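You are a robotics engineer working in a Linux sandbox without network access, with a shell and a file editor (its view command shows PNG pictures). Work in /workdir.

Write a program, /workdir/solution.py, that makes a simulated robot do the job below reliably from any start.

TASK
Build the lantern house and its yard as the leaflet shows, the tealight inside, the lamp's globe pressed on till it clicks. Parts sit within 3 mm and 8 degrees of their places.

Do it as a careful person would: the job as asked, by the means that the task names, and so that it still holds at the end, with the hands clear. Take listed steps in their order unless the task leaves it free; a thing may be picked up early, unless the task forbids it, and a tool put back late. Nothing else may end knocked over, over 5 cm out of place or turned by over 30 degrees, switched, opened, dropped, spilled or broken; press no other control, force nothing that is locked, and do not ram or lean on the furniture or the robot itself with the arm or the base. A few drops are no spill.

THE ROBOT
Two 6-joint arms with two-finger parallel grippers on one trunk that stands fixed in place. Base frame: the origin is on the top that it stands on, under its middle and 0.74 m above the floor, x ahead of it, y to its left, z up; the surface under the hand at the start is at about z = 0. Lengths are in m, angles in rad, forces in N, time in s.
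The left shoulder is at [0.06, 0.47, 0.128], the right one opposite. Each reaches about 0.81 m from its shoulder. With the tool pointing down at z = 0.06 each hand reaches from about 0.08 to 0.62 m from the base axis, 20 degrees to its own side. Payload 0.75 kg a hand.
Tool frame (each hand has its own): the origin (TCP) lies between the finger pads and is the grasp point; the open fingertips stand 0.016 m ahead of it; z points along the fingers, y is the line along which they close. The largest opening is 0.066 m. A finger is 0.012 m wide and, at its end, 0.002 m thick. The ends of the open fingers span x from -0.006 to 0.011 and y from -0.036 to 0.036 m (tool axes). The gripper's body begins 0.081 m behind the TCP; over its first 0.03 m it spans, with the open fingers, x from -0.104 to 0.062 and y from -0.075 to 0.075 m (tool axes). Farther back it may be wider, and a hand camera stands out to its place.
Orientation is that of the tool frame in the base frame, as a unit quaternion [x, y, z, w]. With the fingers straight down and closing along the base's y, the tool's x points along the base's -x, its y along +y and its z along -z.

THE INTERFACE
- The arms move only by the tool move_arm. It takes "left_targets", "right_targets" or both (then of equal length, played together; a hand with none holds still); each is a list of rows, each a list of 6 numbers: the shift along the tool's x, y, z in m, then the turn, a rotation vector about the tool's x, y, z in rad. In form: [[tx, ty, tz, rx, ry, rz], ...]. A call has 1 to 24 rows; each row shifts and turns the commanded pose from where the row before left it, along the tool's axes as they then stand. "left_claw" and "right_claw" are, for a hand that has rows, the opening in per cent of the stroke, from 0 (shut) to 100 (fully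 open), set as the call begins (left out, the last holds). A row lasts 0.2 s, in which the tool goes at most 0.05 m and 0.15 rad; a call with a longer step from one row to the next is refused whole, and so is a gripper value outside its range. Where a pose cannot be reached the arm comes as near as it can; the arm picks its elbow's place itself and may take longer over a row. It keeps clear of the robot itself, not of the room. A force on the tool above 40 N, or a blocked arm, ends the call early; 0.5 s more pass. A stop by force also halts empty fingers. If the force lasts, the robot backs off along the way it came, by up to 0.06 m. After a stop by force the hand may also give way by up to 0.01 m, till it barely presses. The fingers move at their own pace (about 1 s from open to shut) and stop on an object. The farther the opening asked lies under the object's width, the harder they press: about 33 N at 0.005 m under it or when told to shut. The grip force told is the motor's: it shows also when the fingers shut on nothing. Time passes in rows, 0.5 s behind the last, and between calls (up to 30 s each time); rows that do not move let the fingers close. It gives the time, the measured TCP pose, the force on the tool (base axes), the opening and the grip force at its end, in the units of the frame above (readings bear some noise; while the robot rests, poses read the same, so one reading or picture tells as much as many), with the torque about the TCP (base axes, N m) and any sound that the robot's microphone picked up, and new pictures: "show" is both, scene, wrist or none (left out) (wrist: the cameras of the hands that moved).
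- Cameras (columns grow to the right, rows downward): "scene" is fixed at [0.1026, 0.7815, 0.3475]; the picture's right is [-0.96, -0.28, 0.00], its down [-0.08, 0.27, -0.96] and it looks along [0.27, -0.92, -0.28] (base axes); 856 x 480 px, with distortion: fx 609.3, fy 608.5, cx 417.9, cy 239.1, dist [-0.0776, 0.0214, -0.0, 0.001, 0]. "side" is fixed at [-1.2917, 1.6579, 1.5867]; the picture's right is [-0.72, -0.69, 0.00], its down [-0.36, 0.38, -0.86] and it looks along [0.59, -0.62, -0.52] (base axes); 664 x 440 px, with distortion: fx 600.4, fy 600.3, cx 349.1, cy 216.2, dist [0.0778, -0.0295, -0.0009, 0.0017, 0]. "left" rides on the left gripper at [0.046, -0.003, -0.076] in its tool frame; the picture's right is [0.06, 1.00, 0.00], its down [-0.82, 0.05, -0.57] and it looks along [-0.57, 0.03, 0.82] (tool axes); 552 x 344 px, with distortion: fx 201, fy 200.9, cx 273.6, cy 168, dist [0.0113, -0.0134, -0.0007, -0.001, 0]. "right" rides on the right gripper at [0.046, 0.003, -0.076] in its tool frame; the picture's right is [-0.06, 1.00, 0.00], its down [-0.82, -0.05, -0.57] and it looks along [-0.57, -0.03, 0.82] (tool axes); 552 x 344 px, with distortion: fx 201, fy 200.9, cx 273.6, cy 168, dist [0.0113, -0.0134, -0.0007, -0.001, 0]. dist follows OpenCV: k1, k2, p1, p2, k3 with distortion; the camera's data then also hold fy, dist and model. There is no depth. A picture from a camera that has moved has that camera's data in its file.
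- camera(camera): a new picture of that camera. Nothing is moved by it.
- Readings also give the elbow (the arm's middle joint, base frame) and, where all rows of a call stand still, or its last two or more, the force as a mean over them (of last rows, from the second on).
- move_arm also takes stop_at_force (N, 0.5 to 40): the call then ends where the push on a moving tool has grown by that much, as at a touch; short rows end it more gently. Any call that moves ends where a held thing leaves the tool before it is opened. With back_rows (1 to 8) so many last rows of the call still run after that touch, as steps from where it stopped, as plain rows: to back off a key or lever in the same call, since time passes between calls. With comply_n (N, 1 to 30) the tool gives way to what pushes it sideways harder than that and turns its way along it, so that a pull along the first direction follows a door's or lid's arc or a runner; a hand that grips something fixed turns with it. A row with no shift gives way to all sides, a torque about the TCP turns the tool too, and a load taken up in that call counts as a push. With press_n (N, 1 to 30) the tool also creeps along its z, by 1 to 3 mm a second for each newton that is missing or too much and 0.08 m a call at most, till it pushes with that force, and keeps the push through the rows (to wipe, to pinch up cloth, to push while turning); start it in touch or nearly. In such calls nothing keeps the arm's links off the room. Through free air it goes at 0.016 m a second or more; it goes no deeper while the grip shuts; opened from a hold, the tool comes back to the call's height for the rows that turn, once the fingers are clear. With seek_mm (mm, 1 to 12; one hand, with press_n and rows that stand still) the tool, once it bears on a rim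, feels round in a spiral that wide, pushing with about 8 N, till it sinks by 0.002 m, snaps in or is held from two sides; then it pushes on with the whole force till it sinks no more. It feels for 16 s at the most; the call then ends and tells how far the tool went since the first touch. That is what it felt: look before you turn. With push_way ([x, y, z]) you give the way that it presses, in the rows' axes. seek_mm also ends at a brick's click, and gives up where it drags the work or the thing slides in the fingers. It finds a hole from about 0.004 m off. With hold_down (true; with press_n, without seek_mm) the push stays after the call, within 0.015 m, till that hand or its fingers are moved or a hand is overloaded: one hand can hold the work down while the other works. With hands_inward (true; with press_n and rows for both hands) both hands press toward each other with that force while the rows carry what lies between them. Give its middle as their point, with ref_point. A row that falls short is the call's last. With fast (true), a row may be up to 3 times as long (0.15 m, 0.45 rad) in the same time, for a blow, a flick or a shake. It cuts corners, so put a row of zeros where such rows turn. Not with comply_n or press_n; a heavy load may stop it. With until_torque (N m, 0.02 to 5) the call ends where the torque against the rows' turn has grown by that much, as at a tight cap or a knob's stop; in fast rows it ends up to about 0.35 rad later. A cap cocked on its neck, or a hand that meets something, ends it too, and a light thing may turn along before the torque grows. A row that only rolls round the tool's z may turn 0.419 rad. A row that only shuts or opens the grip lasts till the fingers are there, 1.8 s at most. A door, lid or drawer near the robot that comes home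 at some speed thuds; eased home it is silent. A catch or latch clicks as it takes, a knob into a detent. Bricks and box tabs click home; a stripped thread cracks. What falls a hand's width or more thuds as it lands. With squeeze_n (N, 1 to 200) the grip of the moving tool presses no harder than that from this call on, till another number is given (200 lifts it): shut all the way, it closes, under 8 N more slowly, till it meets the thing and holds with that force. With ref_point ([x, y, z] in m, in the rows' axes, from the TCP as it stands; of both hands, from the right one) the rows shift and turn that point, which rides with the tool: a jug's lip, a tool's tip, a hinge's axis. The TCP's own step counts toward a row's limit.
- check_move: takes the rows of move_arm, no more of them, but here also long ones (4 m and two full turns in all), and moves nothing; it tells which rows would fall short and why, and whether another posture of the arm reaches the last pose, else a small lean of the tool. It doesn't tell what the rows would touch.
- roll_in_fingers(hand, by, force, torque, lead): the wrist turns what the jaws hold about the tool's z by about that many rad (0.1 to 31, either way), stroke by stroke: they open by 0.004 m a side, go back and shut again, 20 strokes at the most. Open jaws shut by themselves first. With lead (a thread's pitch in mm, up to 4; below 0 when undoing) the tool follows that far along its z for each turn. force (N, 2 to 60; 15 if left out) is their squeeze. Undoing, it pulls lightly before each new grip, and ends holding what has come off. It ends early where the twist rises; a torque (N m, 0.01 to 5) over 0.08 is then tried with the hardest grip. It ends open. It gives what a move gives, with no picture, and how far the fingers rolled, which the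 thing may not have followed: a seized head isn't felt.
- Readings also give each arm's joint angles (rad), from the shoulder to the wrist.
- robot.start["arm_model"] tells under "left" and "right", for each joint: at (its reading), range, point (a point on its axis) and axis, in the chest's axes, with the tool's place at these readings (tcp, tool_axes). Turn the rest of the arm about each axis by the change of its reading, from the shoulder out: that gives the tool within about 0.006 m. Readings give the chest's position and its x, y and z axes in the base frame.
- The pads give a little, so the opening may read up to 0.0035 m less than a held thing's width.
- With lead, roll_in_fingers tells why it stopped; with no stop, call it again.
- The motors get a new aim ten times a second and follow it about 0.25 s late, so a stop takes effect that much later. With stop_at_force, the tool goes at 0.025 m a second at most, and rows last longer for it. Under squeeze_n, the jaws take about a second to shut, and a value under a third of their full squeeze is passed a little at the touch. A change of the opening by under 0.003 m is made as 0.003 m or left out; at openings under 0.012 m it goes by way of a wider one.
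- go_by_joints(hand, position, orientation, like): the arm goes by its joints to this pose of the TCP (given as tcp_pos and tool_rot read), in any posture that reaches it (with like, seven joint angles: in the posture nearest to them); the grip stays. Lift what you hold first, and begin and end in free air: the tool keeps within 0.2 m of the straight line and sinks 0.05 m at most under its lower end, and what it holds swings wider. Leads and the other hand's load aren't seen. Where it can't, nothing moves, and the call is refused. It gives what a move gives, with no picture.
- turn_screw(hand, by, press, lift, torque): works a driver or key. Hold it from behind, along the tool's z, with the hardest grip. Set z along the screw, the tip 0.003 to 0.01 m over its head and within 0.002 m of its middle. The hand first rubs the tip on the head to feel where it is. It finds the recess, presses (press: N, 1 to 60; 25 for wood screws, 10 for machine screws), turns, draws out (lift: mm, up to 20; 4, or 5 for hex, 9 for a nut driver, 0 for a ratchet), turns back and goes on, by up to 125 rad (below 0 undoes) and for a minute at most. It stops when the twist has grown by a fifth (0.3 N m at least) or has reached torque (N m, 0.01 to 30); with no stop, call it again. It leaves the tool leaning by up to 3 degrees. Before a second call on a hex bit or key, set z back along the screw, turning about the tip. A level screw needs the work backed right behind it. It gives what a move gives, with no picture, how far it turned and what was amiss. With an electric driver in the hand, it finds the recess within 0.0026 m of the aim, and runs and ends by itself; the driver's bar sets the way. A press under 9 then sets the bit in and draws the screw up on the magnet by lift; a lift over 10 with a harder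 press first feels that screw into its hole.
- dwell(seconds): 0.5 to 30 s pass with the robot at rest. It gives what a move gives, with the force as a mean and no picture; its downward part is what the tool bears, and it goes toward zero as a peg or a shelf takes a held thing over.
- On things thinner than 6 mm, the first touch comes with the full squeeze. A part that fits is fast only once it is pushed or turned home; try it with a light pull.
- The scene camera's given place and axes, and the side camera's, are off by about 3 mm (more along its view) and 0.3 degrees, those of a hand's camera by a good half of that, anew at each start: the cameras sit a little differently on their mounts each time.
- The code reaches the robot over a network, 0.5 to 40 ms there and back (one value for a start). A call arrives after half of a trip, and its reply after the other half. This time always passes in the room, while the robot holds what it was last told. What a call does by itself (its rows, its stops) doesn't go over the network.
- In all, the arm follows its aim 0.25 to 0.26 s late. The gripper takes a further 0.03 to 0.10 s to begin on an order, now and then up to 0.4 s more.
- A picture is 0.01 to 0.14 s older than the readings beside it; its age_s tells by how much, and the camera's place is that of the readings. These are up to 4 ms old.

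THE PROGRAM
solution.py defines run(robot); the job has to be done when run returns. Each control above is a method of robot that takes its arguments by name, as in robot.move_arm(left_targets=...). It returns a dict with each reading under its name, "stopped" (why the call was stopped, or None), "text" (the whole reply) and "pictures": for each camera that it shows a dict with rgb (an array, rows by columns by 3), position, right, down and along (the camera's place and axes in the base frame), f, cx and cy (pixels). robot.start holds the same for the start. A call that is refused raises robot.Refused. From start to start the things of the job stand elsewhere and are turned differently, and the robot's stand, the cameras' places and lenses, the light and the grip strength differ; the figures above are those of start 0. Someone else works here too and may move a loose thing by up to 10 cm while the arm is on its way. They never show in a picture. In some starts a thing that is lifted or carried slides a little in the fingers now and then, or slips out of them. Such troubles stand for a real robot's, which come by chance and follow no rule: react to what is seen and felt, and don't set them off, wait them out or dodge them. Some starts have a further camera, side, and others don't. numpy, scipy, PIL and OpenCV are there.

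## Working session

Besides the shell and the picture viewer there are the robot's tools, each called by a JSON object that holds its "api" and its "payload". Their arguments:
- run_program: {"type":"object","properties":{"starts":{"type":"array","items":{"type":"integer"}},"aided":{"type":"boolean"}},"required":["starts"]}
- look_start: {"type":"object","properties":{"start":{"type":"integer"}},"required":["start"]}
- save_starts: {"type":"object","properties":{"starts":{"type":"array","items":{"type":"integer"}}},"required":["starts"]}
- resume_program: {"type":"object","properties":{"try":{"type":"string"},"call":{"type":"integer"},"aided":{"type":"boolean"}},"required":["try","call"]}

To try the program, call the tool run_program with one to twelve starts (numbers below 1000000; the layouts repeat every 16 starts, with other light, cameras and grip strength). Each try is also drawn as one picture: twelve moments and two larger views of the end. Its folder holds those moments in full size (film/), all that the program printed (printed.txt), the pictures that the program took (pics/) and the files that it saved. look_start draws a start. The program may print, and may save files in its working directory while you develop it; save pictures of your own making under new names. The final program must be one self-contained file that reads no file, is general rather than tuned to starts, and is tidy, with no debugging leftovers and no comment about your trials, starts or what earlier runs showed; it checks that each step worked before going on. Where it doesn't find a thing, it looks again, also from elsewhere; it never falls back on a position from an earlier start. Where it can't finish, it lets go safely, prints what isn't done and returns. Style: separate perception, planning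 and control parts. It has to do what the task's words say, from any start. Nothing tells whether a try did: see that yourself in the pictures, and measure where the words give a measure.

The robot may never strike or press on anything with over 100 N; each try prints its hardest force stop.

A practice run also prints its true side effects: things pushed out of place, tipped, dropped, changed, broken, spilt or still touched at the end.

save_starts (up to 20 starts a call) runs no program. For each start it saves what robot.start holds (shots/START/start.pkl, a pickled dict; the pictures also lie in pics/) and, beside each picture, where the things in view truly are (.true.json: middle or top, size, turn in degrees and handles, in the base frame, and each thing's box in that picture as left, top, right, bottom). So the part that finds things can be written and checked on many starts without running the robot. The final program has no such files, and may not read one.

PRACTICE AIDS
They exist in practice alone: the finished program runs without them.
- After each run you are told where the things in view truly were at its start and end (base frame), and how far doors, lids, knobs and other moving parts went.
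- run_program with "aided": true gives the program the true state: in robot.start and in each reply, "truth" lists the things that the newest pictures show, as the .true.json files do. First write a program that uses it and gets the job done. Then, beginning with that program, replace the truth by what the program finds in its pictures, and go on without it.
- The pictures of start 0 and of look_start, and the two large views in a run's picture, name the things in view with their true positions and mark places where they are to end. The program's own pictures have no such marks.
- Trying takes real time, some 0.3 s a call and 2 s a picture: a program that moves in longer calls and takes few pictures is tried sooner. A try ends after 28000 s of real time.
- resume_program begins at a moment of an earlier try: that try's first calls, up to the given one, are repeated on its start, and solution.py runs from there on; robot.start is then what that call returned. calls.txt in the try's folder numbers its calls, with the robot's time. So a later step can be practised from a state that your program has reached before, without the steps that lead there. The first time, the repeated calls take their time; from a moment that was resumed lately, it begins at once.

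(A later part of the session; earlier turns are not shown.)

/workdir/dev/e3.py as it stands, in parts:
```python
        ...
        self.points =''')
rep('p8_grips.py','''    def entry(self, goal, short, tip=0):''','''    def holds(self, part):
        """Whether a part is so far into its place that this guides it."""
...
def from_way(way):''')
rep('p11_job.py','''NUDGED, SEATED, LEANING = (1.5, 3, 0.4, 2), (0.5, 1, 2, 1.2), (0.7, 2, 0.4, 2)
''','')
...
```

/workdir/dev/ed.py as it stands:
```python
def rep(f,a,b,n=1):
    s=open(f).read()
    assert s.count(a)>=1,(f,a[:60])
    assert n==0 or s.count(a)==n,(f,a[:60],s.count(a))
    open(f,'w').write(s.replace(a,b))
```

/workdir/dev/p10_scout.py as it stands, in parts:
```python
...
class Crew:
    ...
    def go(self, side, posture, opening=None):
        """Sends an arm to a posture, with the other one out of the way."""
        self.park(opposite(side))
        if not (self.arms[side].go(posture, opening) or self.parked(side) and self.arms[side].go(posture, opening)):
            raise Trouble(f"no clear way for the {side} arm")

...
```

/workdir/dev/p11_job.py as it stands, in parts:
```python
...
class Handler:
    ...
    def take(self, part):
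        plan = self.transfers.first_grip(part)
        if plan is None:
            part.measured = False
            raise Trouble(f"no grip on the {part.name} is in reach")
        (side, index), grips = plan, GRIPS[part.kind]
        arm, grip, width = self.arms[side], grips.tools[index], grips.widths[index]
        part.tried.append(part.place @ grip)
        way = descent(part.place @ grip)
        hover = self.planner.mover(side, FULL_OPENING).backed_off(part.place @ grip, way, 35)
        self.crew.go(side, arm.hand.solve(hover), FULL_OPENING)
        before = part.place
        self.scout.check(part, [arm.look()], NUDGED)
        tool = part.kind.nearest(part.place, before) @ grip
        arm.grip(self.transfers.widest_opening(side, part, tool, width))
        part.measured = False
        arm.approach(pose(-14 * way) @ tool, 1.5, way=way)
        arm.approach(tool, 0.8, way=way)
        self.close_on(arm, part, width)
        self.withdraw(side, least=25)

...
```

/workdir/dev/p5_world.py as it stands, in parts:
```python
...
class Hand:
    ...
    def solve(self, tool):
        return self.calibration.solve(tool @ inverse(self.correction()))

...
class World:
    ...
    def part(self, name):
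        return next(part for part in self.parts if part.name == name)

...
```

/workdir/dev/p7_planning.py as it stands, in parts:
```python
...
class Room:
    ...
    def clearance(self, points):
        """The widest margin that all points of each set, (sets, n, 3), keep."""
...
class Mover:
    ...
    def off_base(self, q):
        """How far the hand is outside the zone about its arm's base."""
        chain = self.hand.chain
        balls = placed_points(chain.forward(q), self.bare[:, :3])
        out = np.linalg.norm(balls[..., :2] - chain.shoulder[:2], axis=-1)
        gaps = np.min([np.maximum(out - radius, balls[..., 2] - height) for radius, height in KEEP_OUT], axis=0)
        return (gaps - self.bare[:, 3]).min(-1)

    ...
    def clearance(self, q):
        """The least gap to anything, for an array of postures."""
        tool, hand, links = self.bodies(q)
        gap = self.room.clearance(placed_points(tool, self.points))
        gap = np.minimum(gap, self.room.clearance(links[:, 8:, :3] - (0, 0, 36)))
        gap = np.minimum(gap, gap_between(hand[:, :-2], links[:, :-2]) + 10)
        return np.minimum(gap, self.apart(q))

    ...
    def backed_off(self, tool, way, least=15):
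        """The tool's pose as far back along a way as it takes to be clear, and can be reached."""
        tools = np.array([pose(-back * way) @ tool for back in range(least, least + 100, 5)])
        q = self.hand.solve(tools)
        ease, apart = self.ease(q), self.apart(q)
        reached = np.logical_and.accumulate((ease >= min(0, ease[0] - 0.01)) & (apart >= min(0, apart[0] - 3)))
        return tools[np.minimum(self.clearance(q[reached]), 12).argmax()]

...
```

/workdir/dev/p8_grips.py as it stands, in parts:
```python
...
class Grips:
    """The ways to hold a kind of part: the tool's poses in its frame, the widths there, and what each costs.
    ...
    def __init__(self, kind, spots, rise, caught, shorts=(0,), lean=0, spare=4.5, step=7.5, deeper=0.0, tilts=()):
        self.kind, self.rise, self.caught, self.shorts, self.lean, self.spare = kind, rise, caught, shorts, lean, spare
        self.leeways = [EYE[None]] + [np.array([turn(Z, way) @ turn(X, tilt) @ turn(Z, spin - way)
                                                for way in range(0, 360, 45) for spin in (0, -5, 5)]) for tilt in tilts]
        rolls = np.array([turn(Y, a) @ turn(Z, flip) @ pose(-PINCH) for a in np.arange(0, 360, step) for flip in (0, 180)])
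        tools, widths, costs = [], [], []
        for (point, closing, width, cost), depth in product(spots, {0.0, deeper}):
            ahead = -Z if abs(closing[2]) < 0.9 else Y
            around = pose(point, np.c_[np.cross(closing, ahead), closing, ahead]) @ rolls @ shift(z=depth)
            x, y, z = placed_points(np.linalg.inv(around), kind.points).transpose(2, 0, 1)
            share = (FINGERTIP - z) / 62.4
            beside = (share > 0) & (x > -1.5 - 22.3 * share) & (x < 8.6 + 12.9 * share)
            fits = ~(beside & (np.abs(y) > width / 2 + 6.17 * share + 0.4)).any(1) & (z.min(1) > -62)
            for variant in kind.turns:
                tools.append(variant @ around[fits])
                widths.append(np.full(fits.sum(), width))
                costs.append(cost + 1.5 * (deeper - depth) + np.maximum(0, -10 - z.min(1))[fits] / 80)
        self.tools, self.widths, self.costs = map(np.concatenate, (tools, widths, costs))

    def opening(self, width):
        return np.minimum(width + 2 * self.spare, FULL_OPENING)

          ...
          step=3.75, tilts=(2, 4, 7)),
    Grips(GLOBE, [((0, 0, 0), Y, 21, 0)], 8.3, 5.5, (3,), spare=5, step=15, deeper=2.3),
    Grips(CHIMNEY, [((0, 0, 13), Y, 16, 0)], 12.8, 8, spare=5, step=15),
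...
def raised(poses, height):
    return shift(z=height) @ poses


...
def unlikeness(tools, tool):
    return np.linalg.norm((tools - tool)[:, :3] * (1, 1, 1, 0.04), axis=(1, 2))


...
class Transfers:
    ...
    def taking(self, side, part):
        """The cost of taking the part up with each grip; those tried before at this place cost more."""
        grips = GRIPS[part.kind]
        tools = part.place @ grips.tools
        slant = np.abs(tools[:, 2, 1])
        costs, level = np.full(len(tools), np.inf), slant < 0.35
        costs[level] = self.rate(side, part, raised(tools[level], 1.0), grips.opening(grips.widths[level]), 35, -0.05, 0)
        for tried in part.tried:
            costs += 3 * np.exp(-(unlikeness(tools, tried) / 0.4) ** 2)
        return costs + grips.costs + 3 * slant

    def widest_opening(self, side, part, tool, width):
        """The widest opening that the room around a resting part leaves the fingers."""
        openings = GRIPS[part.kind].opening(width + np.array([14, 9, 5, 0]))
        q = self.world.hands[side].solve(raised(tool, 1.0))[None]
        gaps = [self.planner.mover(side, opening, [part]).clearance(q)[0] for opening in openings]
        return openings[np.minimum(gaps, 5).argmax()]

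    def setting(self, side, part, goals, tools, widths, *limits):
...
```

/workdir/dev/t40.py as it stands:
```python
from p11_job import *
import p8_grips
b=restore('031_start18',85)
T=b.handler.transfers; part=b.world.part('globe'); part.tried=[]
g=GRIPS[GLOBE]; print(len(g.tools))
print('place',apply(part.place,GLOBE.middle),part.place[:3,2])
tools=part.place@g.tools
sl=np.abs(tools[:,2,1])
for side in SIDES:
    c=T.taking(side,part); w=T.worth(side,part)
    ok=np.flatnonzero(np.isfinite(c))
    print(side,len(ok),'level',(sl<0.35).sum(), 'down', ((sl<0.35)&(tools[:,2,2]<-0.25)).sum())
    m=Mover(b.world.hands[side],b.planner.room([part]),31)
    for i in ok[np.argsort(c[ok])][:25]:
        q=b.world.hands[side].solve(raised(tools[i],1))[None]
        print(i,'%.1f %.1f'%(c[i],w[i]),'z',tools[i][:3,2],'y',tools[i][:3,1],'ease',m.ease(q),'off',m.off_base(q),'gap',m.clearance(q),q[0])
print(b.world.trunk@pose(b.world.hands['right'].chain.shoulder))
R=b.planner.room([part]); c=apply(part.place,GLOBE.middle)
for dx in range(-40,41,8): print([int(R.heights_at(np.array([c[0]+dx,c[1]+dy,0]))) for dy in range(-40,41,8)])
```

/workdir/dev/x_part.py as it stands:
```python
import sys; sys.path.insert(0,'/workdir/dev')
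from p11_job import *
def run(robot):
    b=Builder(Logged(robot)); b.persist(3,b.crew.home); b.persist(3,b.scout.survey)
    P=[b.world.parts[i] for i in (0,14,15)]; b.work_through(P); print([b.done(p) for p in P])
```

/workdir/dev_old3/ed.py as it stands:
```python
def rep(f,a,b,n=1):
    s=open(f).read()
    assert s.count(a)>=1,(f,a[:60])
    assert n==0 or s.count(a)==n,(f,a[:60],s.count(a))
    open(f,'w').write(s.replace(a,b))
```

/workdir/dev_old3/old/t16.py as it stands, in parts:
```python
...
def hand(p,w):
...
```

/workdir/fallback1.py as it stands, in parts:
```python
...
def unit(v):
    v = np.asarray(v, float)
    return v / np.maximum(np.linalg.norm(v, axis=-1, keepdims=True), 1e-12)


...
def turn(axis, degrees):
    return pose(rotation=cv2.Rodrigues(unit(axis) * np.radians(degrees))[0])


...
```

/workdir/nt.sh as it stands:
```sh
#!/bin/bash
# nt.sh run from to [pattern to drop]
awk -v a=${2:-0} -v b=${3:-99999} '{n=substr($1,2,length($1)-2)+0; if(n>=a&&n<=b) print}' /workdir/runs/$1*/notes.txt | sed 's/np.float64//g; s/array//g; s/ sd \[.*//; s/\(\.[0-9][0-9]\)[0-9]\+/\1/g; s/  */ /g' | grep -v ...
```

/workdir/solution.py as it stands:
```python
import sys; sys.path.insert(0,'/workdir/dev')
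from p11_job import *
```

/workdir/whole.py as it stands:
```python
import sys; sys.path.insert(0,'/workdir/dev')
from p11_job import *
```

View /workdir/runs/031_start18/film.png

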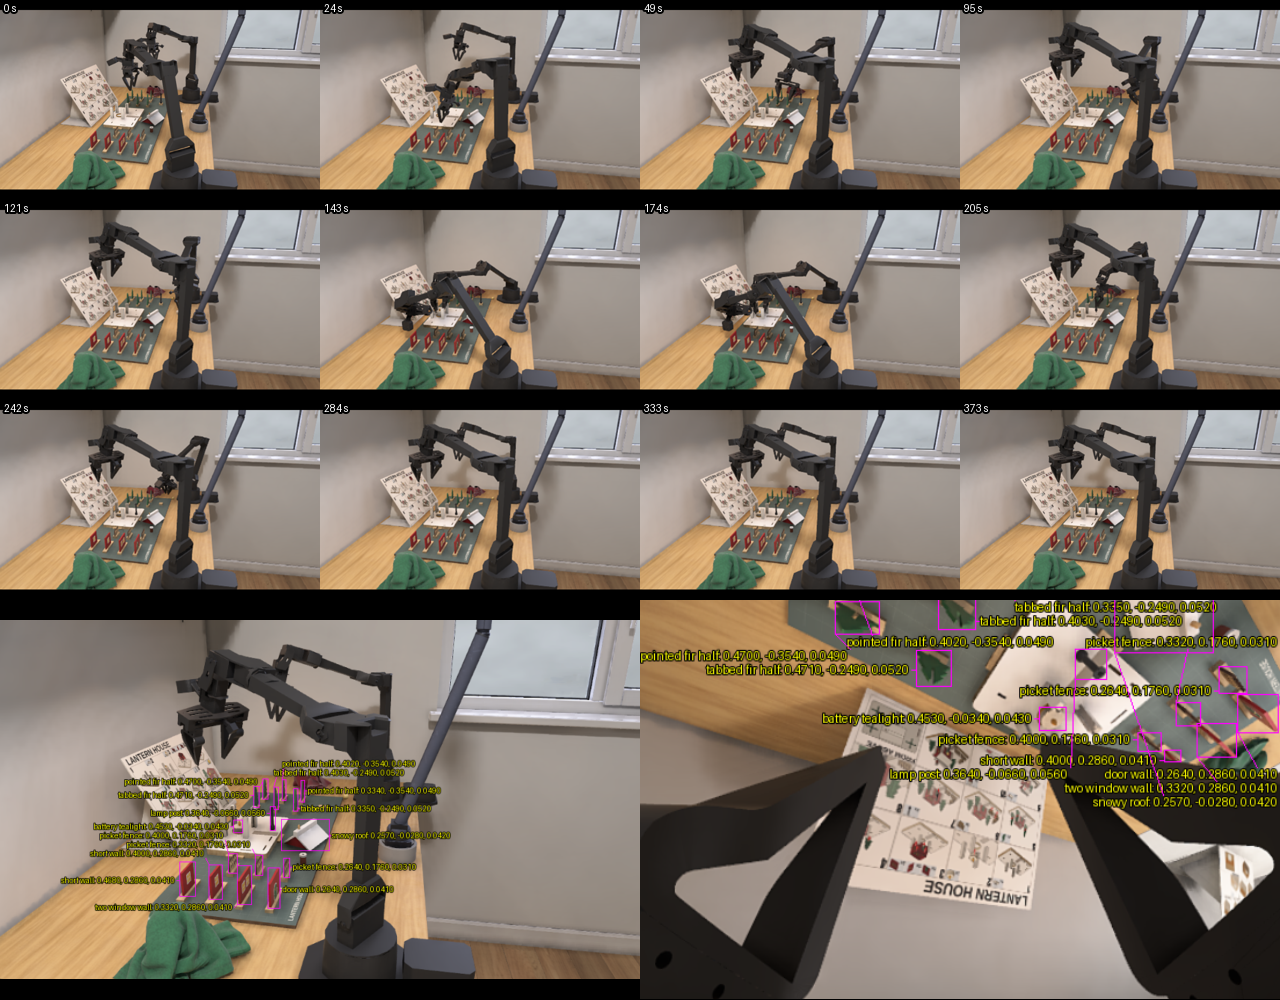

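```bash
cd /workdir/dev; cat > e1.py <<'EOF'
from ed import rep
f='p8_grips.py'
rep(f,"""            ahead = -Z if abs(closing[2]) < 0.9 else Y
""","""            ahead = unit(closing[2] * closing - Z) if abs(closing[2]) < 0.9 else Y
""")
rep(f,"""    Grips(GLOBE, [((0, 0, 0), Y, 21, 0)], 8.3,""","""    Grips(GLOBE, [((0, 0, 0), turn(X, a)[:3, 1], 21, a / 12) for a in (0, 20, 40)], 8.3,""")
rep(f,"""        for tried in part.tried:
            costs += 3 * np.exp(-(unlikeness(tools, tried) / 0.4) ** 2)
        return costs + grips.costs + 3 * slant
""","""        failures = sum(np.exp(-(unlikeness(tools, tried) / 0.4) ** 2) for tried in part.tried)
        return costs + grips.costs + 3 * slant + 3 * failures ** 2
""")
rep(f,"""        q = self.world.hands[side].solve(raised(tool, 1.0))[None]
        gaps = [self.planner.mover(side, opening, [part]).clearance(q)[0] for opening in openings]
        return openings[np.minimum(gaps, 5).argmax()]
""","""        q = self.world.hands[side].solve(raised(tool, 1.0))[None]
        movers = [self.planner.mover(side, opening, [part]) for opening in openings]
        return openings[np.argmax([min(mover.clearance(q)[0], 5) + min(mover.off_base(q)[0] // 4, 0) for mover in movers])]
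""")
f='p11_job.py'
rep(f,"""        hover = self.planner.mover(side, FULL_OPENING).backed_off(part.place @ grip, way, 35)
        self.crew.go(side, arm.hand.solve(hover), FULL_OPENING)
""","""        for opening in (FULL_OPENING, grips.opening(width)):
            mover = self.planner.mover(side, opening)
            hover = arm.hand.solve(mover.backed_off(part.place @ grip, way, 35))
            if mover.off_base(hover) > -5:
                break
        self.crew.go(side, hover, opening)
""")
EOF
python3 e1.py; time python3 t40.py | head -30 | cut -c1-170
```

```text
6912
place [-231.48 -408.19    9.13] [-0.28 -0.85  0.44]
left 0 level 2208 down 920
right 28 level 2208 down 920
4261 7.5 inf z [-0.33 -0.35 -0.88] y [-0.75  0.66  0.02] ease [0.01] off [0.9] gap [1.] [ 0.52 -0.06  2.56 -0.2   1.09 -0.23]
3109 8.5 inf z [-0.33 -0.35 -0.88] y [-0.75  0.66  0.02] ease [0.03] off [2.09] gap [3.] [ 0.52 -0.07  2.55 -0.2   1.1  -0.23]
6519 9.0 inf z [-0.34 -0.14 -0.93] y [-0.43  0.9   0.02] ease [0.02] off [1.25] gap [1.] [ 0.31 -0.14  2.59 -0.07  1.04 -0.1 ]
5367 9.8 inf z [-0.34 -0.14 -0.93] y [-0.43  0.9   0.02] ease [0.05] off [3.4] gap [3.] [ 0.31 -0.15  2.58 -0.07  1.05 -0.1 ]
4263 10.2 inf z [-0.17 -0.17 -0.97] y [-0.75  0.66  0.02] ease [-0.03] off [-14.15] gap [1.] [ 0.41 -0.29  2.68 -0.14  0.93 -0.36]
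6521 10.4 inf z [-0.11 -0.03 -0.99] y [-0.43  0.9   0.02] ease [-0.02] off [-7.14] gap [1.] [ 0.26 -0.38  2.74 -0.04  0.87 -0.17]
2002 11.4 inf z [-0.15 -0.65 -0.75] y [ 0.96 -0.28  0.05] ease [-0.03] off [-12.61] gap [0.] [ 0.83  0.03  2.56 -0.4   1.18  2.96]
1407 11.4 inf z [-0.15 -0.65 -0.75] y [ 0.96 -0.28  0.05] ease [-0.03] off [-12.61] gap [0.] [ 0.83  0.03  2.56 -0.4   1.18  2.96]
4260 11.4 inf z [-0.33 -0.35 -0.88] y [ 0.75 -0.66 -0.02] ease [-0.01] off [-4.61] gap [0.] [ 0.51 -0.09  2.57 -0.21  1.1   2.91]
3111 11.5 inf z [-0.17 -0.17 -0.97] y [-0.75  0.66  0.02] ease [-0.03] off [-13.62] gap [3.] [ 0.42 -0.3   2.68 -0.14  0.95 -0.36]
4258 11.5 inf z [-0.46 -0.51 -0.72] y [ 0.75 -0.66 -0.02] ease [-0.01] off [1.42] gap [0.] [ 0.57  0.13  2.45 -0.23  1.27  2.98]
255 11.6 inf z [-0.15 -0.65 -0.75] y [ 0.96 -0.28  0.05] ease [-0.03] off [-11.56] gap [1.] [ 0.83  0.03  2.56 -0.4   1.19  2.96]
850 11.6 inf z [-0.15 -0.65 -0.75] y [ 0.96 -0.28  0.05] ease [-0.03] off [-11.56] gap [1.] [ 0.83  0.03  2.56 -0.4   1.19  2.96]
3108 11.8 inf z [-0.33 -0.35 -0.88] y [ 0.75 -0.66 -0.02] ease [-0.01] off [-3.59] gap [1.] [ 0.51 -0.1   2.57 -0.21  1.11  2.91]
5369 11.8 inf z [-0.11 -0.03 -0.99] y [-0.43  0.9   0.02] ease [-0.02] off [-6.88] gap [3.] [ 0.26 -0.39  2.73 -0.04  0.88 -0.17]
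3106 11.9 inf z [-0.46 -0.51 -0.72] y [ 0.75 -0.66 -0.02] ease [-0.01] off [2.8] gap [1.] [ 0.57  0.13  2.44 -0.23  1.28  2.98]
5321 12.8 inf z [-0.33  0.07 -0.94] y [-0.3   0.94  0.17] ease [0.02] off [1.48] gap [1.] [ 0.1  -0.2   2.62  0.08  1.01 -0.29]
202 13.2 1.7 z [-0.24 -0.12 -0.96] y [-0.9   0.39  0.18] ease [-0.04] off [-16.58] gap [1.] [ 0.34 -0.25  2.65 -0.08  0.98 -0.81]
807 13.2 1.7 z [-0.24 -0.12 -0.96] y [-0.9   0.39  0.18] ease [-0.04] off [-16.58] gap [1.] [ 0.34 -0.25  2.65 -0.08  0.98 -0.81]
5415 13.5 inf z [-0.11 -0.24 -0.97] y [-0.51  0.84 -0.15] ease [-0.] off [-1.18] gap [1.] [ 0.52 -0.31  2.7  -0.22  0.94  0.12]
204 14.0 inf z [-0.33 -0.35 -0.88] y [-0.9   0.39  0.18] ease [-0.02] off [-6.96] gap [0.] [ 0.52 -0.07  2.55 -0.2   1.1  -0.57]
805 14.0 inf z [-0.33 -0.35 -0.88] y [-0.9   0.39  0.18] ease [-0.02] off [-6.96] gap [0.] [ 0.52 -0.07  2.55 -0.2   1.1  -0.57]
205 15.0 inf z [-0.33 -0.35 -0.88] y [ 0.9  -0.39 -0.18] ease [-0.03] off [-12.18] gap [0.] [ 0.5  -0.09  2.57 -0.21  1.11  2.55]
804 15.0 inf z [-0.33 -0.35 -0.88] y [ 0.9  -0.39 -0.18] ease [-0.03] off [-12.18] gap [0.] [ 0.5  -0.09  2.57 -0.21  1.11  2.55]
5323 15.6 inf z [-0.09  0.15 -0.98] y [-0.3   0.94  0.17] ease [-0.03] off [-13.58] gap [1.] [ 0.01 -0.43  2.76  0.16  0.87 -0.42]
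[[   1.      0.      0.   -364.49]
real	0m4.010s
user	0m3.561s
sys	0m0.813s
```

```bash
cd /workdir; nproc; free -g | head -2; cp dev/x_part.py solution.py
```

```text
2
               total        used        free      shared  buff/cache   available
Mem:               3           0           3           0           0           3
```

{"api": "run_program", "payload": {"starts": [18,98,114,99,100,110,111,107]}}

```text
start 18: the program ran to its end; ended at 467 s after 195 calls; force stops 0; side effects: none; picture: runs/032_start18/film.png
truly, at the start (base frame, m): battery tealight middle [0.12, -0.183, 0.018], turned 74.0 degrees; door wall middle [0.264, 0.286, 0.041], turned -90.0 degrees; two window wall middle [0.332, 0.286, 0.041], turned -90.0 degrees; short wall middle [0.4, 0.286, 0.041], turned -90.0 degrees; short wall middle [0.468, 0.286, 0.041], turned -90.0 degrees; picket fence middle [0.264, 0.176, 0.031], turned -90.0 degrees; picket fence middle [0.332, 0.176, 0.031], turned -90.0 degrees; picket fence middle [0.4, 0.176, 0.031], turned -90.0 degrees; tabbed fir half middle [0.335, -0.249, 0.052], turned -90.0 degrees; pointed fir half middle [0.334, -0.354, 0.049], turned -90.0 degrees; tabbed fir half middle [0.403, -0.249, 0.052], turned -90.0 degrees; pointed fir half middle [0.402, -0.354, 0.049], turned -90.0 degrees; tabbed fir half middle [0.471, -0.249, 0.052], turned -90.0 degrees; pointed fir half middle [0.47, -0.354, 0.049], turned -90.0 degrees; lamp post middle [0.254, -0.294, 0.052], turned -90.0 degrees; snowy roof middle [0.257, -0.028, 0.042], turned 70.0 degrees
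truly, at the end (base frame, m): battery tealight middle [0.454, -0.033, 0.043], turned -145.0 degrees; door wall middle [0.264, 0.286, 0.041], turned -90.0 degrees; two window wall middle [0.332, 0.286, 0.041], turned -90.0 degrees; short wall middle [0.4, 0.286, 0.041], turned -90.0 degrees; short wall middle [0.468, 0.286, 0.041], turned -90.0 degrees; picket fence middle [0.264, 0.176, 0.031], turned -90.0 degrees; picket fence middle [0.332, 0.176, 0.031], turned -90.0 degrees; picket fence middle [0.4, 0.176, 0.031], turned -90.0 degrees; tabbed fir half middle [0.335, -0.249, 0.052], turned -90.0 degrees; pointed fir half middle [0.334, -0.354, 0.049], turned -90.0 degrees; tabbed fir half middle [0.403, -0.249, 0.052], turned -90.0 degrees; pointed fir half middle [0.402, -0.354, 0.049], turned -90.0 degrees; tabbed fir half middle [0.471, -0.249, 0.052], turned -90.0 degrees; pointed fir half middle [0.47, -0.354, 0.049], turned -90.0 degrees; lamp post middle [0.364, -0.065, 0.056], turned 60.0 degrees; snowy roof middle [0.257, -0.028, 0.042], turned 70.0 degrees
Setback: the right arm was stopped: out of reach.
Setback: the right arm was stopped: out of reach.
Setback: the right arm was stopped: out of reach.
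[np.True_, np.True_, True]

start 98: the program ran to its end; ended at 612 s after 239 calls; force stops 0; side effects: none; picture: runs/032_start98/film.png
truly, at the start (base frame, m): battery tealight middle [0.12, -0.183, 0.018], turned 74.0 degrees; door wall middle [0.264, 0.286, 0.041], turned -90.0 degrees; two window wall middle [0.332, 0.286, 0.041], turned -90.0 degrees; short wall middle [0.4, 0.286, 0.041], turned -90.0 degrees; short wall middle [0.468, 0.286, 0.041], turned -90.0 degrees; picket fence middle [0.264, 0.176, 0.031], turned -90.0 degrees; picket fence middle [0.332, 0.176, 0.031], turned -90.0 degrees; picket fence middle [0.4, 0.176, 0.031], turned -90.0 degrees; tabbed fir half middle [0.335, -0.249, 0.052], turned -90.0 degrees; pointed fir half middle [0.334, -0.354, 0.049], turned -90.0 degrees; tabbed fir half middle [0.403, -0.249, 0.052], turned -90.0 degrees; pointed fir half middle [0.402, -0.354, 0.049], turned -90.0 degrees; tabbed fir half middle [0.471, -0.249, 0.052], turned -90.0 degrees; pointed fir half middle [0.47, -0.354, 0.049], turned -90.0 degrees; lamp post middle [0.254, -0.294, 0.052], turned -90.0 degrees; snowy roof middle [0.257, -0.028, 0.042], turned 70.0 degrees
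truly, at the end (base frame, m): battery tealight middle [0.453, -0.034, 0.043], turned 134.0 degrees; door wall middle [0.264, 0.286, 0.041], turned -90.0 degrees; two window wall middle [0.332, 0.286, 0.041], turned -90.0 degrees; short wall middle [0.4, 0.286, 0.041], turned -90.0 degrees; short wall middle [0.468, 0.286, 0.041], turned -90.0 degrees; picket fence middle [0.264, 0.176, 0.031], turned -90.0 degrees; picket fence middle [0.332, 0.176, 0.031], turned -90.0 degrees; picket fence middle [0.4, 0.176, 0.031], turned -90.0 degrees; tabbed fir half middle [0.335, -0.249, 0.052], turned -90.0 degrees; pointed fir half middle [0.334, -0.354, 0.049], turned -90.0 degrees; tabbed fir half middle [0.403, -0.249, 0.052], turned -90.0 degrees; pointed fir half middle [0.402, -0.354, 0.049], turned -90.0 degrees; tabbed fir half middle [0.471, -0.249, 0.052], turned -90.0 degrees; pointed fir half middle [0.47, -0.354, 0.049], turned -90.0 degrees; lamp post middle [0.364, -0.066, 0.056], turned 60.0 degrees; snowy roof middle [0.257, -0.028, 0.042], turned 70.0 degrees
Setback: the tealight did not go in.
[np.True_, np.True_, True]

start 114: the program ran to its end; ended at 377 s after 159 calls; force stops 0; side effects: none; picture: runs/032_start114/film.png
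truly, at the start (base frame, m): battery tealight middle [0.12, -0.183, 0.018], turned 74.0 degrees; door wall middle [0.264, 0.286, 0.041], turned -90.0 degrees; two window wall middle [0.332, 0.286, 0.041], turned -90.0 degrees; short wall middle [0.4, 0.286, 0.041], turned -90.0 degrees; short wall middle [0.468, 0.286, 0.041], turned -90.0 degrees; picket fence middle [0.264, 0.176, 0.031], turned -90.0 degrees; picket fence middle [0.332, 0.176, 0.031], turned -90.0 degrees; picket fence middle [0.4, 0.176, 0.031], turned -90.0 degrees; tabbed fir half middle [0.335, -0.249, 0.052], turned -90.0 degrees; pointed fir half middle [0.334, -0.354, 0.049], turned -90.0 degrees; tabbed fir half middle [0.403, -0.249, 0.052], turned -90.0 degrees; pointed fir half middle [0.402, -0.354, 0.049], turned -90.0 degrees; tabbed fir half middle [0.471, -0.249, 0.052], turned -90.0 degrees; pointed fir half middle [0.47, -0.354, 0.049], turned -90.0 degrees; lamp post middle [0.254, -0.294, 0.052], turned -90.0 degrees; snowy roof middle [0.257, -0.028, 0.042], turned 70.0 degrees
truly, at the end (base frame, m): battery tealight middle [0.454, -0.034, 0.043], turned 128.0 degrees; door wall middle [0.264, 0.286, 0.041], turned -90.0 degrees; two window wall middle [0.332, 0.286, 0.041], turned -90.0 degrees; short wall middle [0.4, 0.286, 0.041], turned -90.0 degrees; short wall middle [0.468, 0.286, 0.041], turned -90.0 degrees; picket fence middle [0.264, 0.176, 0.031], turned -90.0 degrees; picket fence middle [0.332, 0.176, 0.031], turned -90.0 degrees; picket fence middle [0.4, 0.176, 0.031], turned -90.0 degrees; tabbed fir half middle [0.335, -0.249, 0.052], turned -90.0 degrees; pointed fir half middle [0.334, -0.354, 0.049], turned -90.0 degrees; tabbed fir half middle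 [0.403, -0.249, 0.052], turned -90.0 degrees; pointed fir half middle [0.402, -0.354, 0.049], turned -90.0 degrees; tabbed fir half middle [0.471, -0.249, 0.052], turned -90.0 degrees; pointed fir half middle [0.47, -0.354, 0.049], turned -90.0 degrees; lamp post middle [0.364, -0.065, 0.056], turned 60.0 degrees; snowy roof middle [0.257, -0.028, 0.042], turned 70.0 degrees
Setback: the right arm was stopped: out of reach.
[np.True_, np.True_, True]

start 99: the program ran to its end; ended at 377 s after 149 calls; force stops 0; side effects: none; picture: runs/032_start99/film.png
truly, at the start (base frame, m): battery tealight middle [0.031, -0.14, 0.018], turned 52.0 degrees; door wall middle [0.214, 0.336, 0.041], turned -90.0 degrees; two window wall middle [0.282, 0.336, 0.041], turned -90.0 degrees; short wall middle [0.35, 0.336, 0.041], turned -90.0 degrees; short wall middle [0.418, 0.336, 0.041], turned -90.0 degrees; picket fence middle [0.214, 0.226, 0.031], turned -90.0 degrees; picket fence middle [0.282, 0.226, 0.031], turned -90.0 degrees; picket fence middle [0.35, 0.226, 0.031], turned -90.0 degrees; tabbed fir half middle [0.285, -0.199, 0.052], turned -90.0 degrees; pointed fir half middle [0.284, -0.304, 0.049], turned -90.0 degrees; tabbed fir half middle [0.353, -0.199, 0.052], turned -90.0 degrees; pointed fir half middle [0.352, -0.304, 0.049], turned -90.0 degrees; tabbed fir half middle [0.421, -0.199, 0.052], turned -90.0 degrees; pointed fir half middle [0.42, -0.304, 0.049], turned -90.0 degrees; lamp post middle [0.204, -0.244, 0.052], turned -90.0 degrees; snowy roof middle [0.183, 0.095, 0.042], turned 16.0 degrees
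truly, at the end (base frame, m): battery tealight middle [0.405, 0.017, 0.043], turned 167.0 degrees; door wall middle [0.214, 0.336, 0.041], turned -90.0 degrees; two window wall middle [0.282, 0.336, 0.041], turned -90.0 degrees; short wall middle [0.35, 0.336, 0.041], turned -90.0 degrees; short wall middle [0.418, 0.336, 0.041], turned -90.0 degrees; picket fence middle [0.214, 0.226, 0.031], turned -90.0 degrees; picket fence middle [0.282, 0.226, 0.031], turned -90.0 degrees; picket fence middle [0.35, 0.226, 0.031], turned -90.0 degrees; tabbed fir half middle [0.285, -0.199, 0.052], turned -90.0 degrees; pointed fir half middle [0.284, -0.304, 0.049], turned -90.0 degrees; tabbed fir half middle [0.353, -0.199, 0.052], turned -90.0 degrees; pointed fir half middle [0.352, -0.304, 0.049], turned -90.0 degrees; tabbed fir half middle [0.421, -0.199, 0.052], turned -90.0 degrees; pointed fir half middle [0.42, -0.304, 0.049], turned -90.0 degrees; lamp post middle [0.315, -0.016, 0.056], turned 47.0 degrees; snowy roof middle [0.183, 0.095, 0.042], turned 16.0 degrees
[np.True_, np.True_, True]

start 100: the program ran to its end; ended at 326 s after 130 calls; force stops 0; side effects: none; picture: runs/032_start100/film.png
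truly, at the start (base frame, m): battery tealight middle [0.061, -0.21, 0.018], turned 71.0 degrees; door wall middle [0.214, 0.286, 0.041], turned -90.0 degrees; two window wall middle [0.282, 0.286, 0.041], turned -90.0 degrees; short wall middle [0.35, 0.286, 0.041], turned -90.0 degrees; short wall middle [0.418, 0.286, 0.041], turned -90.0 degrees; picket fence middle [0.214, 0.176, 0.031], turned -90.0 degrees; picket fence middle [0.282, 0.176, 0.031], turned -90.0 degrees; picket fence middle [0.35, 0.176, 0.031], turned -90.0 degrees; tabbed fir half middle [0.284, -0.249, 0.052], turned -90.0 degrees; pointed fir half middle [0.284, -0.354, 0.049], turned -90.0 degrees; tabbed fir half middle [0.352, -0.249, 0.052], turned -90.0 degrees; pointed fir half middle [0.352, -0.354, 0.049], turned -90.0 degrees; tabbed fir half middle [0.42, -0.249, 0.052], turned -90.0 degrees; pointed fir half middle [0.42, -0.354, 0.049], turned -90.0 degrees; lamp post middle [0.204, -0.294, 0.052], turned -90.0 degrees; snowy roof middle [0.117, 0.062, 0.038], turned -76.0 degrees
truly, at the end (base frame, m): battery tealight middle [0.405, -0.033, 0.043], turned -111.0 degrees; door wall middle [0.214, 0.286, 0.041], turned -90.0 degrees; two window wall middle [0.282, 0.286, 0.041], turned -90.0 degrees; short wall middle [0.35, 0.286, 0.041], turned -90.0 degrees; short wall middle [0.418, 0.286, 0.041], turned -90.0 degrees; picket fence middle [0.214, 0.176, 0.031], turned -90.0 degrees; picket fence middle [0.282, 0.176, 0.031], turned -90.0 degrees; picket fence middle [0.35, 0.176, 0.031], turned -90.0 degrees; tabbed fir half middle [0.284, -0.249, 0.052], turned -90.0 degrees; pointed fir half middle [0.284, -0.354, 0.049], turned -90.0 degrees; tabbed fir half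 middle [0.352, -0.249, 0.052], turned -90.0 degrees; pointed fir half middle [0.352, -0.354, 0.049], turned -90.0 degrees; tabbed fir half middle [0.42, -0.249, 0.052], turned -90.0 degrees; pointed fir half middle [0.42, -0.354, 0.049], turned -90.0 degrees; lamp post middle [0.314, -0.066, 0.056], turned 45.0 degrees; snowy roof middle [0.117, 0.062, 0.038], turned -76.0 degrees
[np.True_, np.True_, True]

start 110: the program ran to its end; ended at 326 s after 138 calls; force stops 0; side effects: none; picture: runs/032_start110/film.png
truly, at the start (base frame, m): battery tealight middle [0.189, -0.287, 0.023], turned 85.0 degrees; door wall middle [0.264, 0.236, 0.041], turned -90.0 degrees; two window wall middle [0.332, 0.236, 0.041], turned -90.0 degrees; short wall middle [0.4, 0.236, 0.041], turned -90.0 degrees; short wall middle [0.468, 0.236, 0.041], turned -90.0 degrees; picket fence middle [0.264, 0.126, 0.031], turned -90.0 degrees; picket fence middle [0.332, 0.126, 0.031], turned -90.0 degrees; picket fence middle [0.4, 0.126, 0.031], turned -90.0 degrees; tabbed fir half middle [0.334, -0.299, 0.052], turned -90.0 degrees; pointed fir half middle [0.334, -0.404, 0.049], turned -90.0 degrees; tabbed fir half middle [0.402, -0.299, 0.052], turned -90.0 degrees; pointed fir half middle [0.402, -0.404, 0.049], turned -90.0 degrees; tabbed fir half middle [0.47, -0.299, 0.052], turned -90.0 degrees; pointed fir half middle [0.47, -0.404, 0.049], turned -90.0 degrees; lamp post middle [0.254, -0.344, 0.052], turned -90.0 degrees; snowy roof middle [0.167, 0.002, 0.038], turned 58.0 degrees
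truly, at the end (base frame, m): battery tealight middle [0.454, -0.084, 0.043], turned -9.0 degrees; door wall middle [0.264, 0.236, 0.041], turned -90.0 degrees; two window wall middle [0.332, 0.236, 0.041], turned -90.0 degrees; short wall middle [0.4, 0.236, 0.041], turned -90.0 degrees; short wall middle [0.468, 0.236, 0.041], turned -90.0 degrees; picket fence middle [0.264, 0.126, 0.031], turned -90.0 degrees; picket fence middle [0.332, 0.126, 0.031], turned -90.0 degrees; picket fence middle [0.4, 0.126, 0.031], turned -90.0 degrees; tabbed fir half middle [0.334, -0.299, 0.052], turned -90.0 degrees; pointed fir half middle [0.334, -0.404, 0.049], turned -90.0 degrees; tabbed fir half middle [0.402, -0.299, 0.052], turned -90.0 degrees; pointed fir half middle [0.402, -0.404, 0.049], turned -90.0 degrees; tabbed fir half middle [0.47, -0.299, 0.052], turned -90.0 degrees; pointed fir half middle [0.47, -0.404, 0.049], turned -90.0 degrees; lamp post middle [0.364, -0.117, 0.056], turned 45.0 degrees; snowy roof middle [0.167, 0.002, 0.038], turned 58.0 degrees
[np.True_, np.True_, True]

start 111: the program ran to its end; ended at 341 s after 138 calls; force stops 0; side effects: none; picture: runs/032_start111/film.png
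truly, at the start (base frame, m): battery tealight middle [0.241, -0.28, 0.027], turned -112.0 degrees; door wall middle [0.264, 0.236, 0.041], turned -90.0 degrees; two window wall middle [0.332, 0.236, 0.041], turned -90.0 degrees; short wall middle [0.4, 0.236, 0.041], turned -90.0 degrees; short wall middle [0.468, 0.236, 0.041], turned -90.0 degrees; picket fence middle [0.264, 0.126, 0.031], turned -90.0 degrees; picket fence middle [0.332, 0.126, 0.031], turned -90.0 degrees; picket fence middle [0.4, 0.126, 0.031], turned -90.0 degrees; tabbed fir half middle [0.335, -0.299, 0.052], turned -90.0 degrees; pointed fir half middle [0.334, -0.404, 0.049], turned -90.0 degrees; tabbed fir half middle [0.403, -0.299, 0.052], turned -90.0 degrees; pointed fir half middle [0.402, -0.404, 0.049], turned -90.0 degrees; tabbed fir half middle [0.471, -0.299, 0.052], turned -90.0 degrees; pointed fir half middle [0.47, -0.404, 0.049], turned -90.0 degrees; lamp post middle [0.254, -0.344, 0.052], turned -90.0 degrees; snowy roof middle [0.237, -0.021, 0.042], turned 111.0 degrees
truly, at the end (base frame, m): battery tealight middle [0.455, -0.084, 0.043], turned -23.0 degrees; door wall middle [0.264, 0.236, 0.041], turned -90.0 degrees; two window wall middle [0.332, 0.236, 0.041], turned -90.0 degrees; short wall middle [0.4, 0.236, 0.041], turned -90.0 degrees; short wall middle [0.468, 0.236, 0.041], turned -90.0 degrees; picket fence middle [0.264, 0.126, 0.031], turned -90.0 degrees; picket fence middle [0.332, 0.126, 0.031], turned -90.0 degrees; picket fence middle [0.4, 0.126, 0.031], turned -90.0 degrees; tabbed fir half middle [0.335, -0.299, 0.052], turned -90.0 degrees; pointed fir half middle [0.334, -0.404, 0.049], turned -90.0 degrees; tabbed fir half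 middle [0.403, -0.299, 0.052], turned -90.0 degrees; pointed fir half middle [0.402, -0.404, 0.049], turned -90.0 degrees; tabbed fir half middle [0.471, -0.299, 0.052], turned -90.0 degrees; pointed fir half middle [0.47, -0.404, 0.049], turned -90.0 degrees; lamp post middle [0.364, -0.116, 0.056], turned 61.0 degrees; snowy roof middle [0.237, -0.021, 0.042], turned 111.0 degrees
[np.True_, np.True_, True]

start 107: the program ran to its end; ended at 437 s after 182 calls; force stops 0; side effects: none; picture: runs/032_start107/film.png
truly, at the start (base frame, m): battery tealight middle [0.139, -0.189, 0.024], turned -63.0 degrees; door wall middle [0.214, 0.336, 0.041], turned -90.0 degrees; two window wall middle [0.282, 0.336, 0.041], turned -90.0 degrees; short wall middle [0.35, 0.336, 0.041], turned -90.0 degrees; short wall middle [0.418, 0.336, 0.041], turned -90.0 degrees; picket fence middle [0.214, 0.226, 0.031], turned -90.0 degrees; picket fence middle [0.282, 0.226, 0.031], turned -90.0 degrees; picket fence middle [0.35, 0.226, 0.031], turned -90.0 degrees; tabbed fir half middle [0.284, -0.199, 0.052], turned -90.0 degrees; pointed fir half middle [0.284, -0.304, 0.049], turned -90.0 degrees; tabbed fir half middle [0.352, -0.199, 0.052], turned -90.0 degrees; pointed fir half middle [0.352, -0.304, 0.049], turned -90.0 degrees; tabbed fir half middle [0.42, -0.199, 0.052], turned -90.0 degrees; pointed fir half middle [0.42, -0.304, 0.049], turned -90.0 degrees; lamp post middle [0.204, -0.244, 0.052], turned -90.0 degrees; snowy roof middle [0.197, 0.022, 0.042], turned 93.0 degrees
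truly, at the end (base frame, m): battery tealight middle [0.404, 0.017, 0.043], turned -147.0 degrees; door wall middle [0.214, 0.336, 0.041], turned -90.0 degrees; two window wall middle [0.282, 0.336, 0.041], turned -90.0 degrees; short wall middle [0.35, 0.336, 0.041], turned -90.0 degrees; short wall middle [0.418, 0.336, 0.041], turned -90.0 degrees; picket fence middle [0.214, 0.226, 0.031], turned -90.0 degrees; picket fence middle [0.282, 0.226, 0.031], turned -90.0 degrees; picket fence middle [0.35, 0.226, 0.031], turned -90.0 degrees; tabbed fir half middle [0.284, -0.199, 0.052], turned -90.0 degrees; pointed fir half middle [0.284, -0.304, 0.049], turned -90.0 degrees; tabbed fir half middle [0.352, -0.199, 0.052], turned -90.0 degrees; pointed fir half middle [0.352, -0.304, 0.049], turned -90.0 degrees; tabbed fir half middle [0.42, -0.199, 0.052], turned -90.0 degrees; pointed fir half middle [0.42, -0.304, 0.049], turned -90.0 degrees; lamp post middle [0.315, -0.016, 0.056], turned 45.0 degrees; snowy roof middle [0.197, 0.022, 0.042], turned 93.0 degrees
[np.True_, np.True_, True]
```

```bash
cd /workdir; cp whole.py solution.py; for s in 18 114; do echo == $s; ./nt.sh 032_start$s 70 300 'view|miss|fit|dark|home|lower' | head -30; done; echo; ./nt.sh 032_start98 20 130 'view|miss|dark|home|fit' | head -70
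```

```text
== 18
[74] wiggled [0.62 1.33 3.02]
[76] wiggled [0.8 0.33 2.93]
[78] wiggled [ 3.9 2.42 10.77]
[80] wiggled [ 4.04 2.48 10.66]
[82] set lamp post 0 [-4.2, 0.76, 10.73, -1.32, -0.3, 0.0]
[91] set lamp post 0 [-0.38, 0.03, -0.07, 0.65, 0.07, 0.0]
[95] RESULT lamp post [0.41 0.02 0.19]
[95] ===== globe 490s
[100] find globe ((1.44), 0.91, 99, ([-231.74, -406.3 , 9.47]), ([ 0.01, -0.02, 1. ]))
[100] plan globe right 6.69 direct 6.69 [-0.52 -0.3 -2.22] [-0.22 -0.13 -0.97]
[107] right hand out of reach, approached as far as the arm can: row 7 (row 7: the arm would meet the robot's body; short by 0.00 m and 0.0 rad)
[107] TROUBLE the right arm was stopped: out of reach 
[107] ===== trouble 536s
[122] find globe ((1.11), 0.84, 115, ([-231.44, -406.67, 9.64]), ([-0.64, -0.72, 0.26]))
[122] plan globe right 18.05 direct 18.05 [0. 0. 0.] [-0.84 -0.48 -0.26]
[126] right hand out of reach, approached as far as the arm can: row 1 (row 1: the arm would meet the robot's body; short by 0.00 m and 0.01 rad)
[126] TROUBLE the right arm was stopped: out of reach 
[126] ===== trouble 585s
[140] find globe ((1.30), 0.88, 97, ([-230.73, -405.66, 9.58]), ([0.29, 0.44, 0.85]))
[140] plan globe right 9.71 direct 9.71 [ 0.3 0.52 -2.22] [ 0.13 0.22 -0.97]
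[141] right hand out of reach, approached as far as the arm can: row 19 (row 19: the arm would meet the robot's body; short by 0.00 m and 0.05 rad)
[141] TROUBLE the right arm was stopped: out of reach 
[141] ===== trouble 629s
[150] plan globe right 10.33 direct 10.33 [ 0.38 0.89 -2.09] [ 0.16 0.39 -0.91]
[157] closed globe 19.70 21
[161] hole True 0.96 31.39
[176] set globe 3 [0.26, -1.53, 1.98, 0.77, -0.7, 0.0]
[180] RESULT globe [0.5 1.38 0.21]
[189] press 6 [-0.2 0.47 -1.18]
[190] heard: snap
== 114
[74] closed lamp post 7.50 8.20
[87] set lamp post 0 [-0.28, -0.19, 0.52, 0.24, -0.18, 0.0]
[91] RESULT lamp post [0.27 0.21 0.06]
[91] ===== globe 439s
[96] find globe ((1.58), 0.96, 117, ([-232.1 , -406.51, 10.08]), ([0.01, 0.01, 1. ]))
[96] plan globe right 6.81 direct 6.81 [-0.52 -0.3 -2.22] [-0.22 -0.13 -0.97]
[101] right hand out of reach, approached as far as the arm can: row 6 (row 6: the arm would meet the robot's body; short by 0.00 m and 0.0 rad)
[101] TROUBLE the right arm was stopped: out of reach 
[101] ===== trouble 474s
[115] find globe ((0.74), 0.73, 77, ([-231.16, -407.3 , 9.68]), ([0. , 0.02, 1. ]))
[115] plan globe right 6.66 direct 6.66 [-0.81 -0.81 -1.99] [-0.35 -0.35 -0.87]
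[122] closed globe 20.00 21
[126] hole True 0.85 0.67
[139] set globe 3 [0.83, 1.03, 2.24, -0.7, 0.35, 0.0]
[143] RESULT globe [0.5 1.37 0.18]
[152] press 6 [-0.8 0.85 -1.18]
[153] press 10 [-1.25 0.85 -1.55]
[154] heard: snap
[154] press 14 [-0.92 0.83 -2.77]
[159] RESULT globe [0.21 0.33 0.18]

[23] peg [0.0, 0.0]
[23] peg [-19.5, 14.5]
[23] peg [-19.5, 14.5]
[23] peg [0.0, -24.0]
[23] peg [0.0, -22.0]
[23] peg [0.0, -29.5]
[23] peg [0.0, -29.5]
[23] peg [0.0, -23.5]
[23] peg [10.5, -14.5]
[23] survey roof [((1.8), 0.88, ([-165., 6., 42.])), ((1.09), 0.98, ([-165., 6., 42.])), ((1.88), 0.77, ([-165., 6., 42.])), ((2.22), 0.84, ([-164., 6., 42.]))]
[23] survey tealight [((4.47), 1.0, ([-301., -149., 18.]))]
[23] survey chimney [((1.49), 0.89, ([-184., 134., 22.])), ((1.84), 0.8, ([-184., 134., 22.])), ((2.64), 0.9, ([-183., 134., 22.]))]
[23] survey globe [((1.41), 1.0, ([-231., -407., 10.]))]
[23] ===== tealight 182s
[27] find tealight ((2.83), 0.81, 196, ([-301.68, -149.23, 17.47]), ([-0., 0., 1.]))
[27] plan tealight right 3.10 direct 3.10 [ 0. 0. 12.] [ 0.05 0.05 -1. ]
[34] closed tealight 36.40 37
[49] lower 27.00 [0.07 0.09 5.28]
[51] wiggled [0.57 2.04 3.8 ]
[53] wiggled [-1.11 0.9 3.85]
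[55] set tealight 2 [-0.04, 1.25, 8.12, 1.77, -2.02, -0.0]
[63] lower 27.00 [-0.19 -0.5 4.66]
[65] wiggled [-1.75 0.03 3.87]
[67] wiggled [0.18 1.07 7.06]
[69] set tealight 2 [1.72, 1.0, 10.83, 1.92, -3.37, -0.0]
[78] lower 27.00 [-0.18 1.04 2.63]
[80] set tealight 2 [1.58, 1.61, 6.35, 2.72, -2.6, -0.0]
[92] lower 27.00 [-0.12 1.02 2.67]
[94] set tealight 2 [1.02, 0.52, 5.95, 2.52, -3.16, -0.0]
[106] lower 27.00 [0.55 0.68 3.26]
[108] wiggled [0.35 1.76 3.46]
[110] wiggled [1.15 0.6 3.13]
[112] set tealight 2 [1.2, 0.26, 6.62, 1.09, -2.8, -0.0]
[124] lower 27.00 [0.43 1.57 3.35]
[126] wiggled [0.9 1.41 3.17]
[128] wiggled [ 1.23 -0.32 3.11]
[130] set tealight 2 [1.34, -1.22, 6.16, 0.56, -2.94, -0.0]
```

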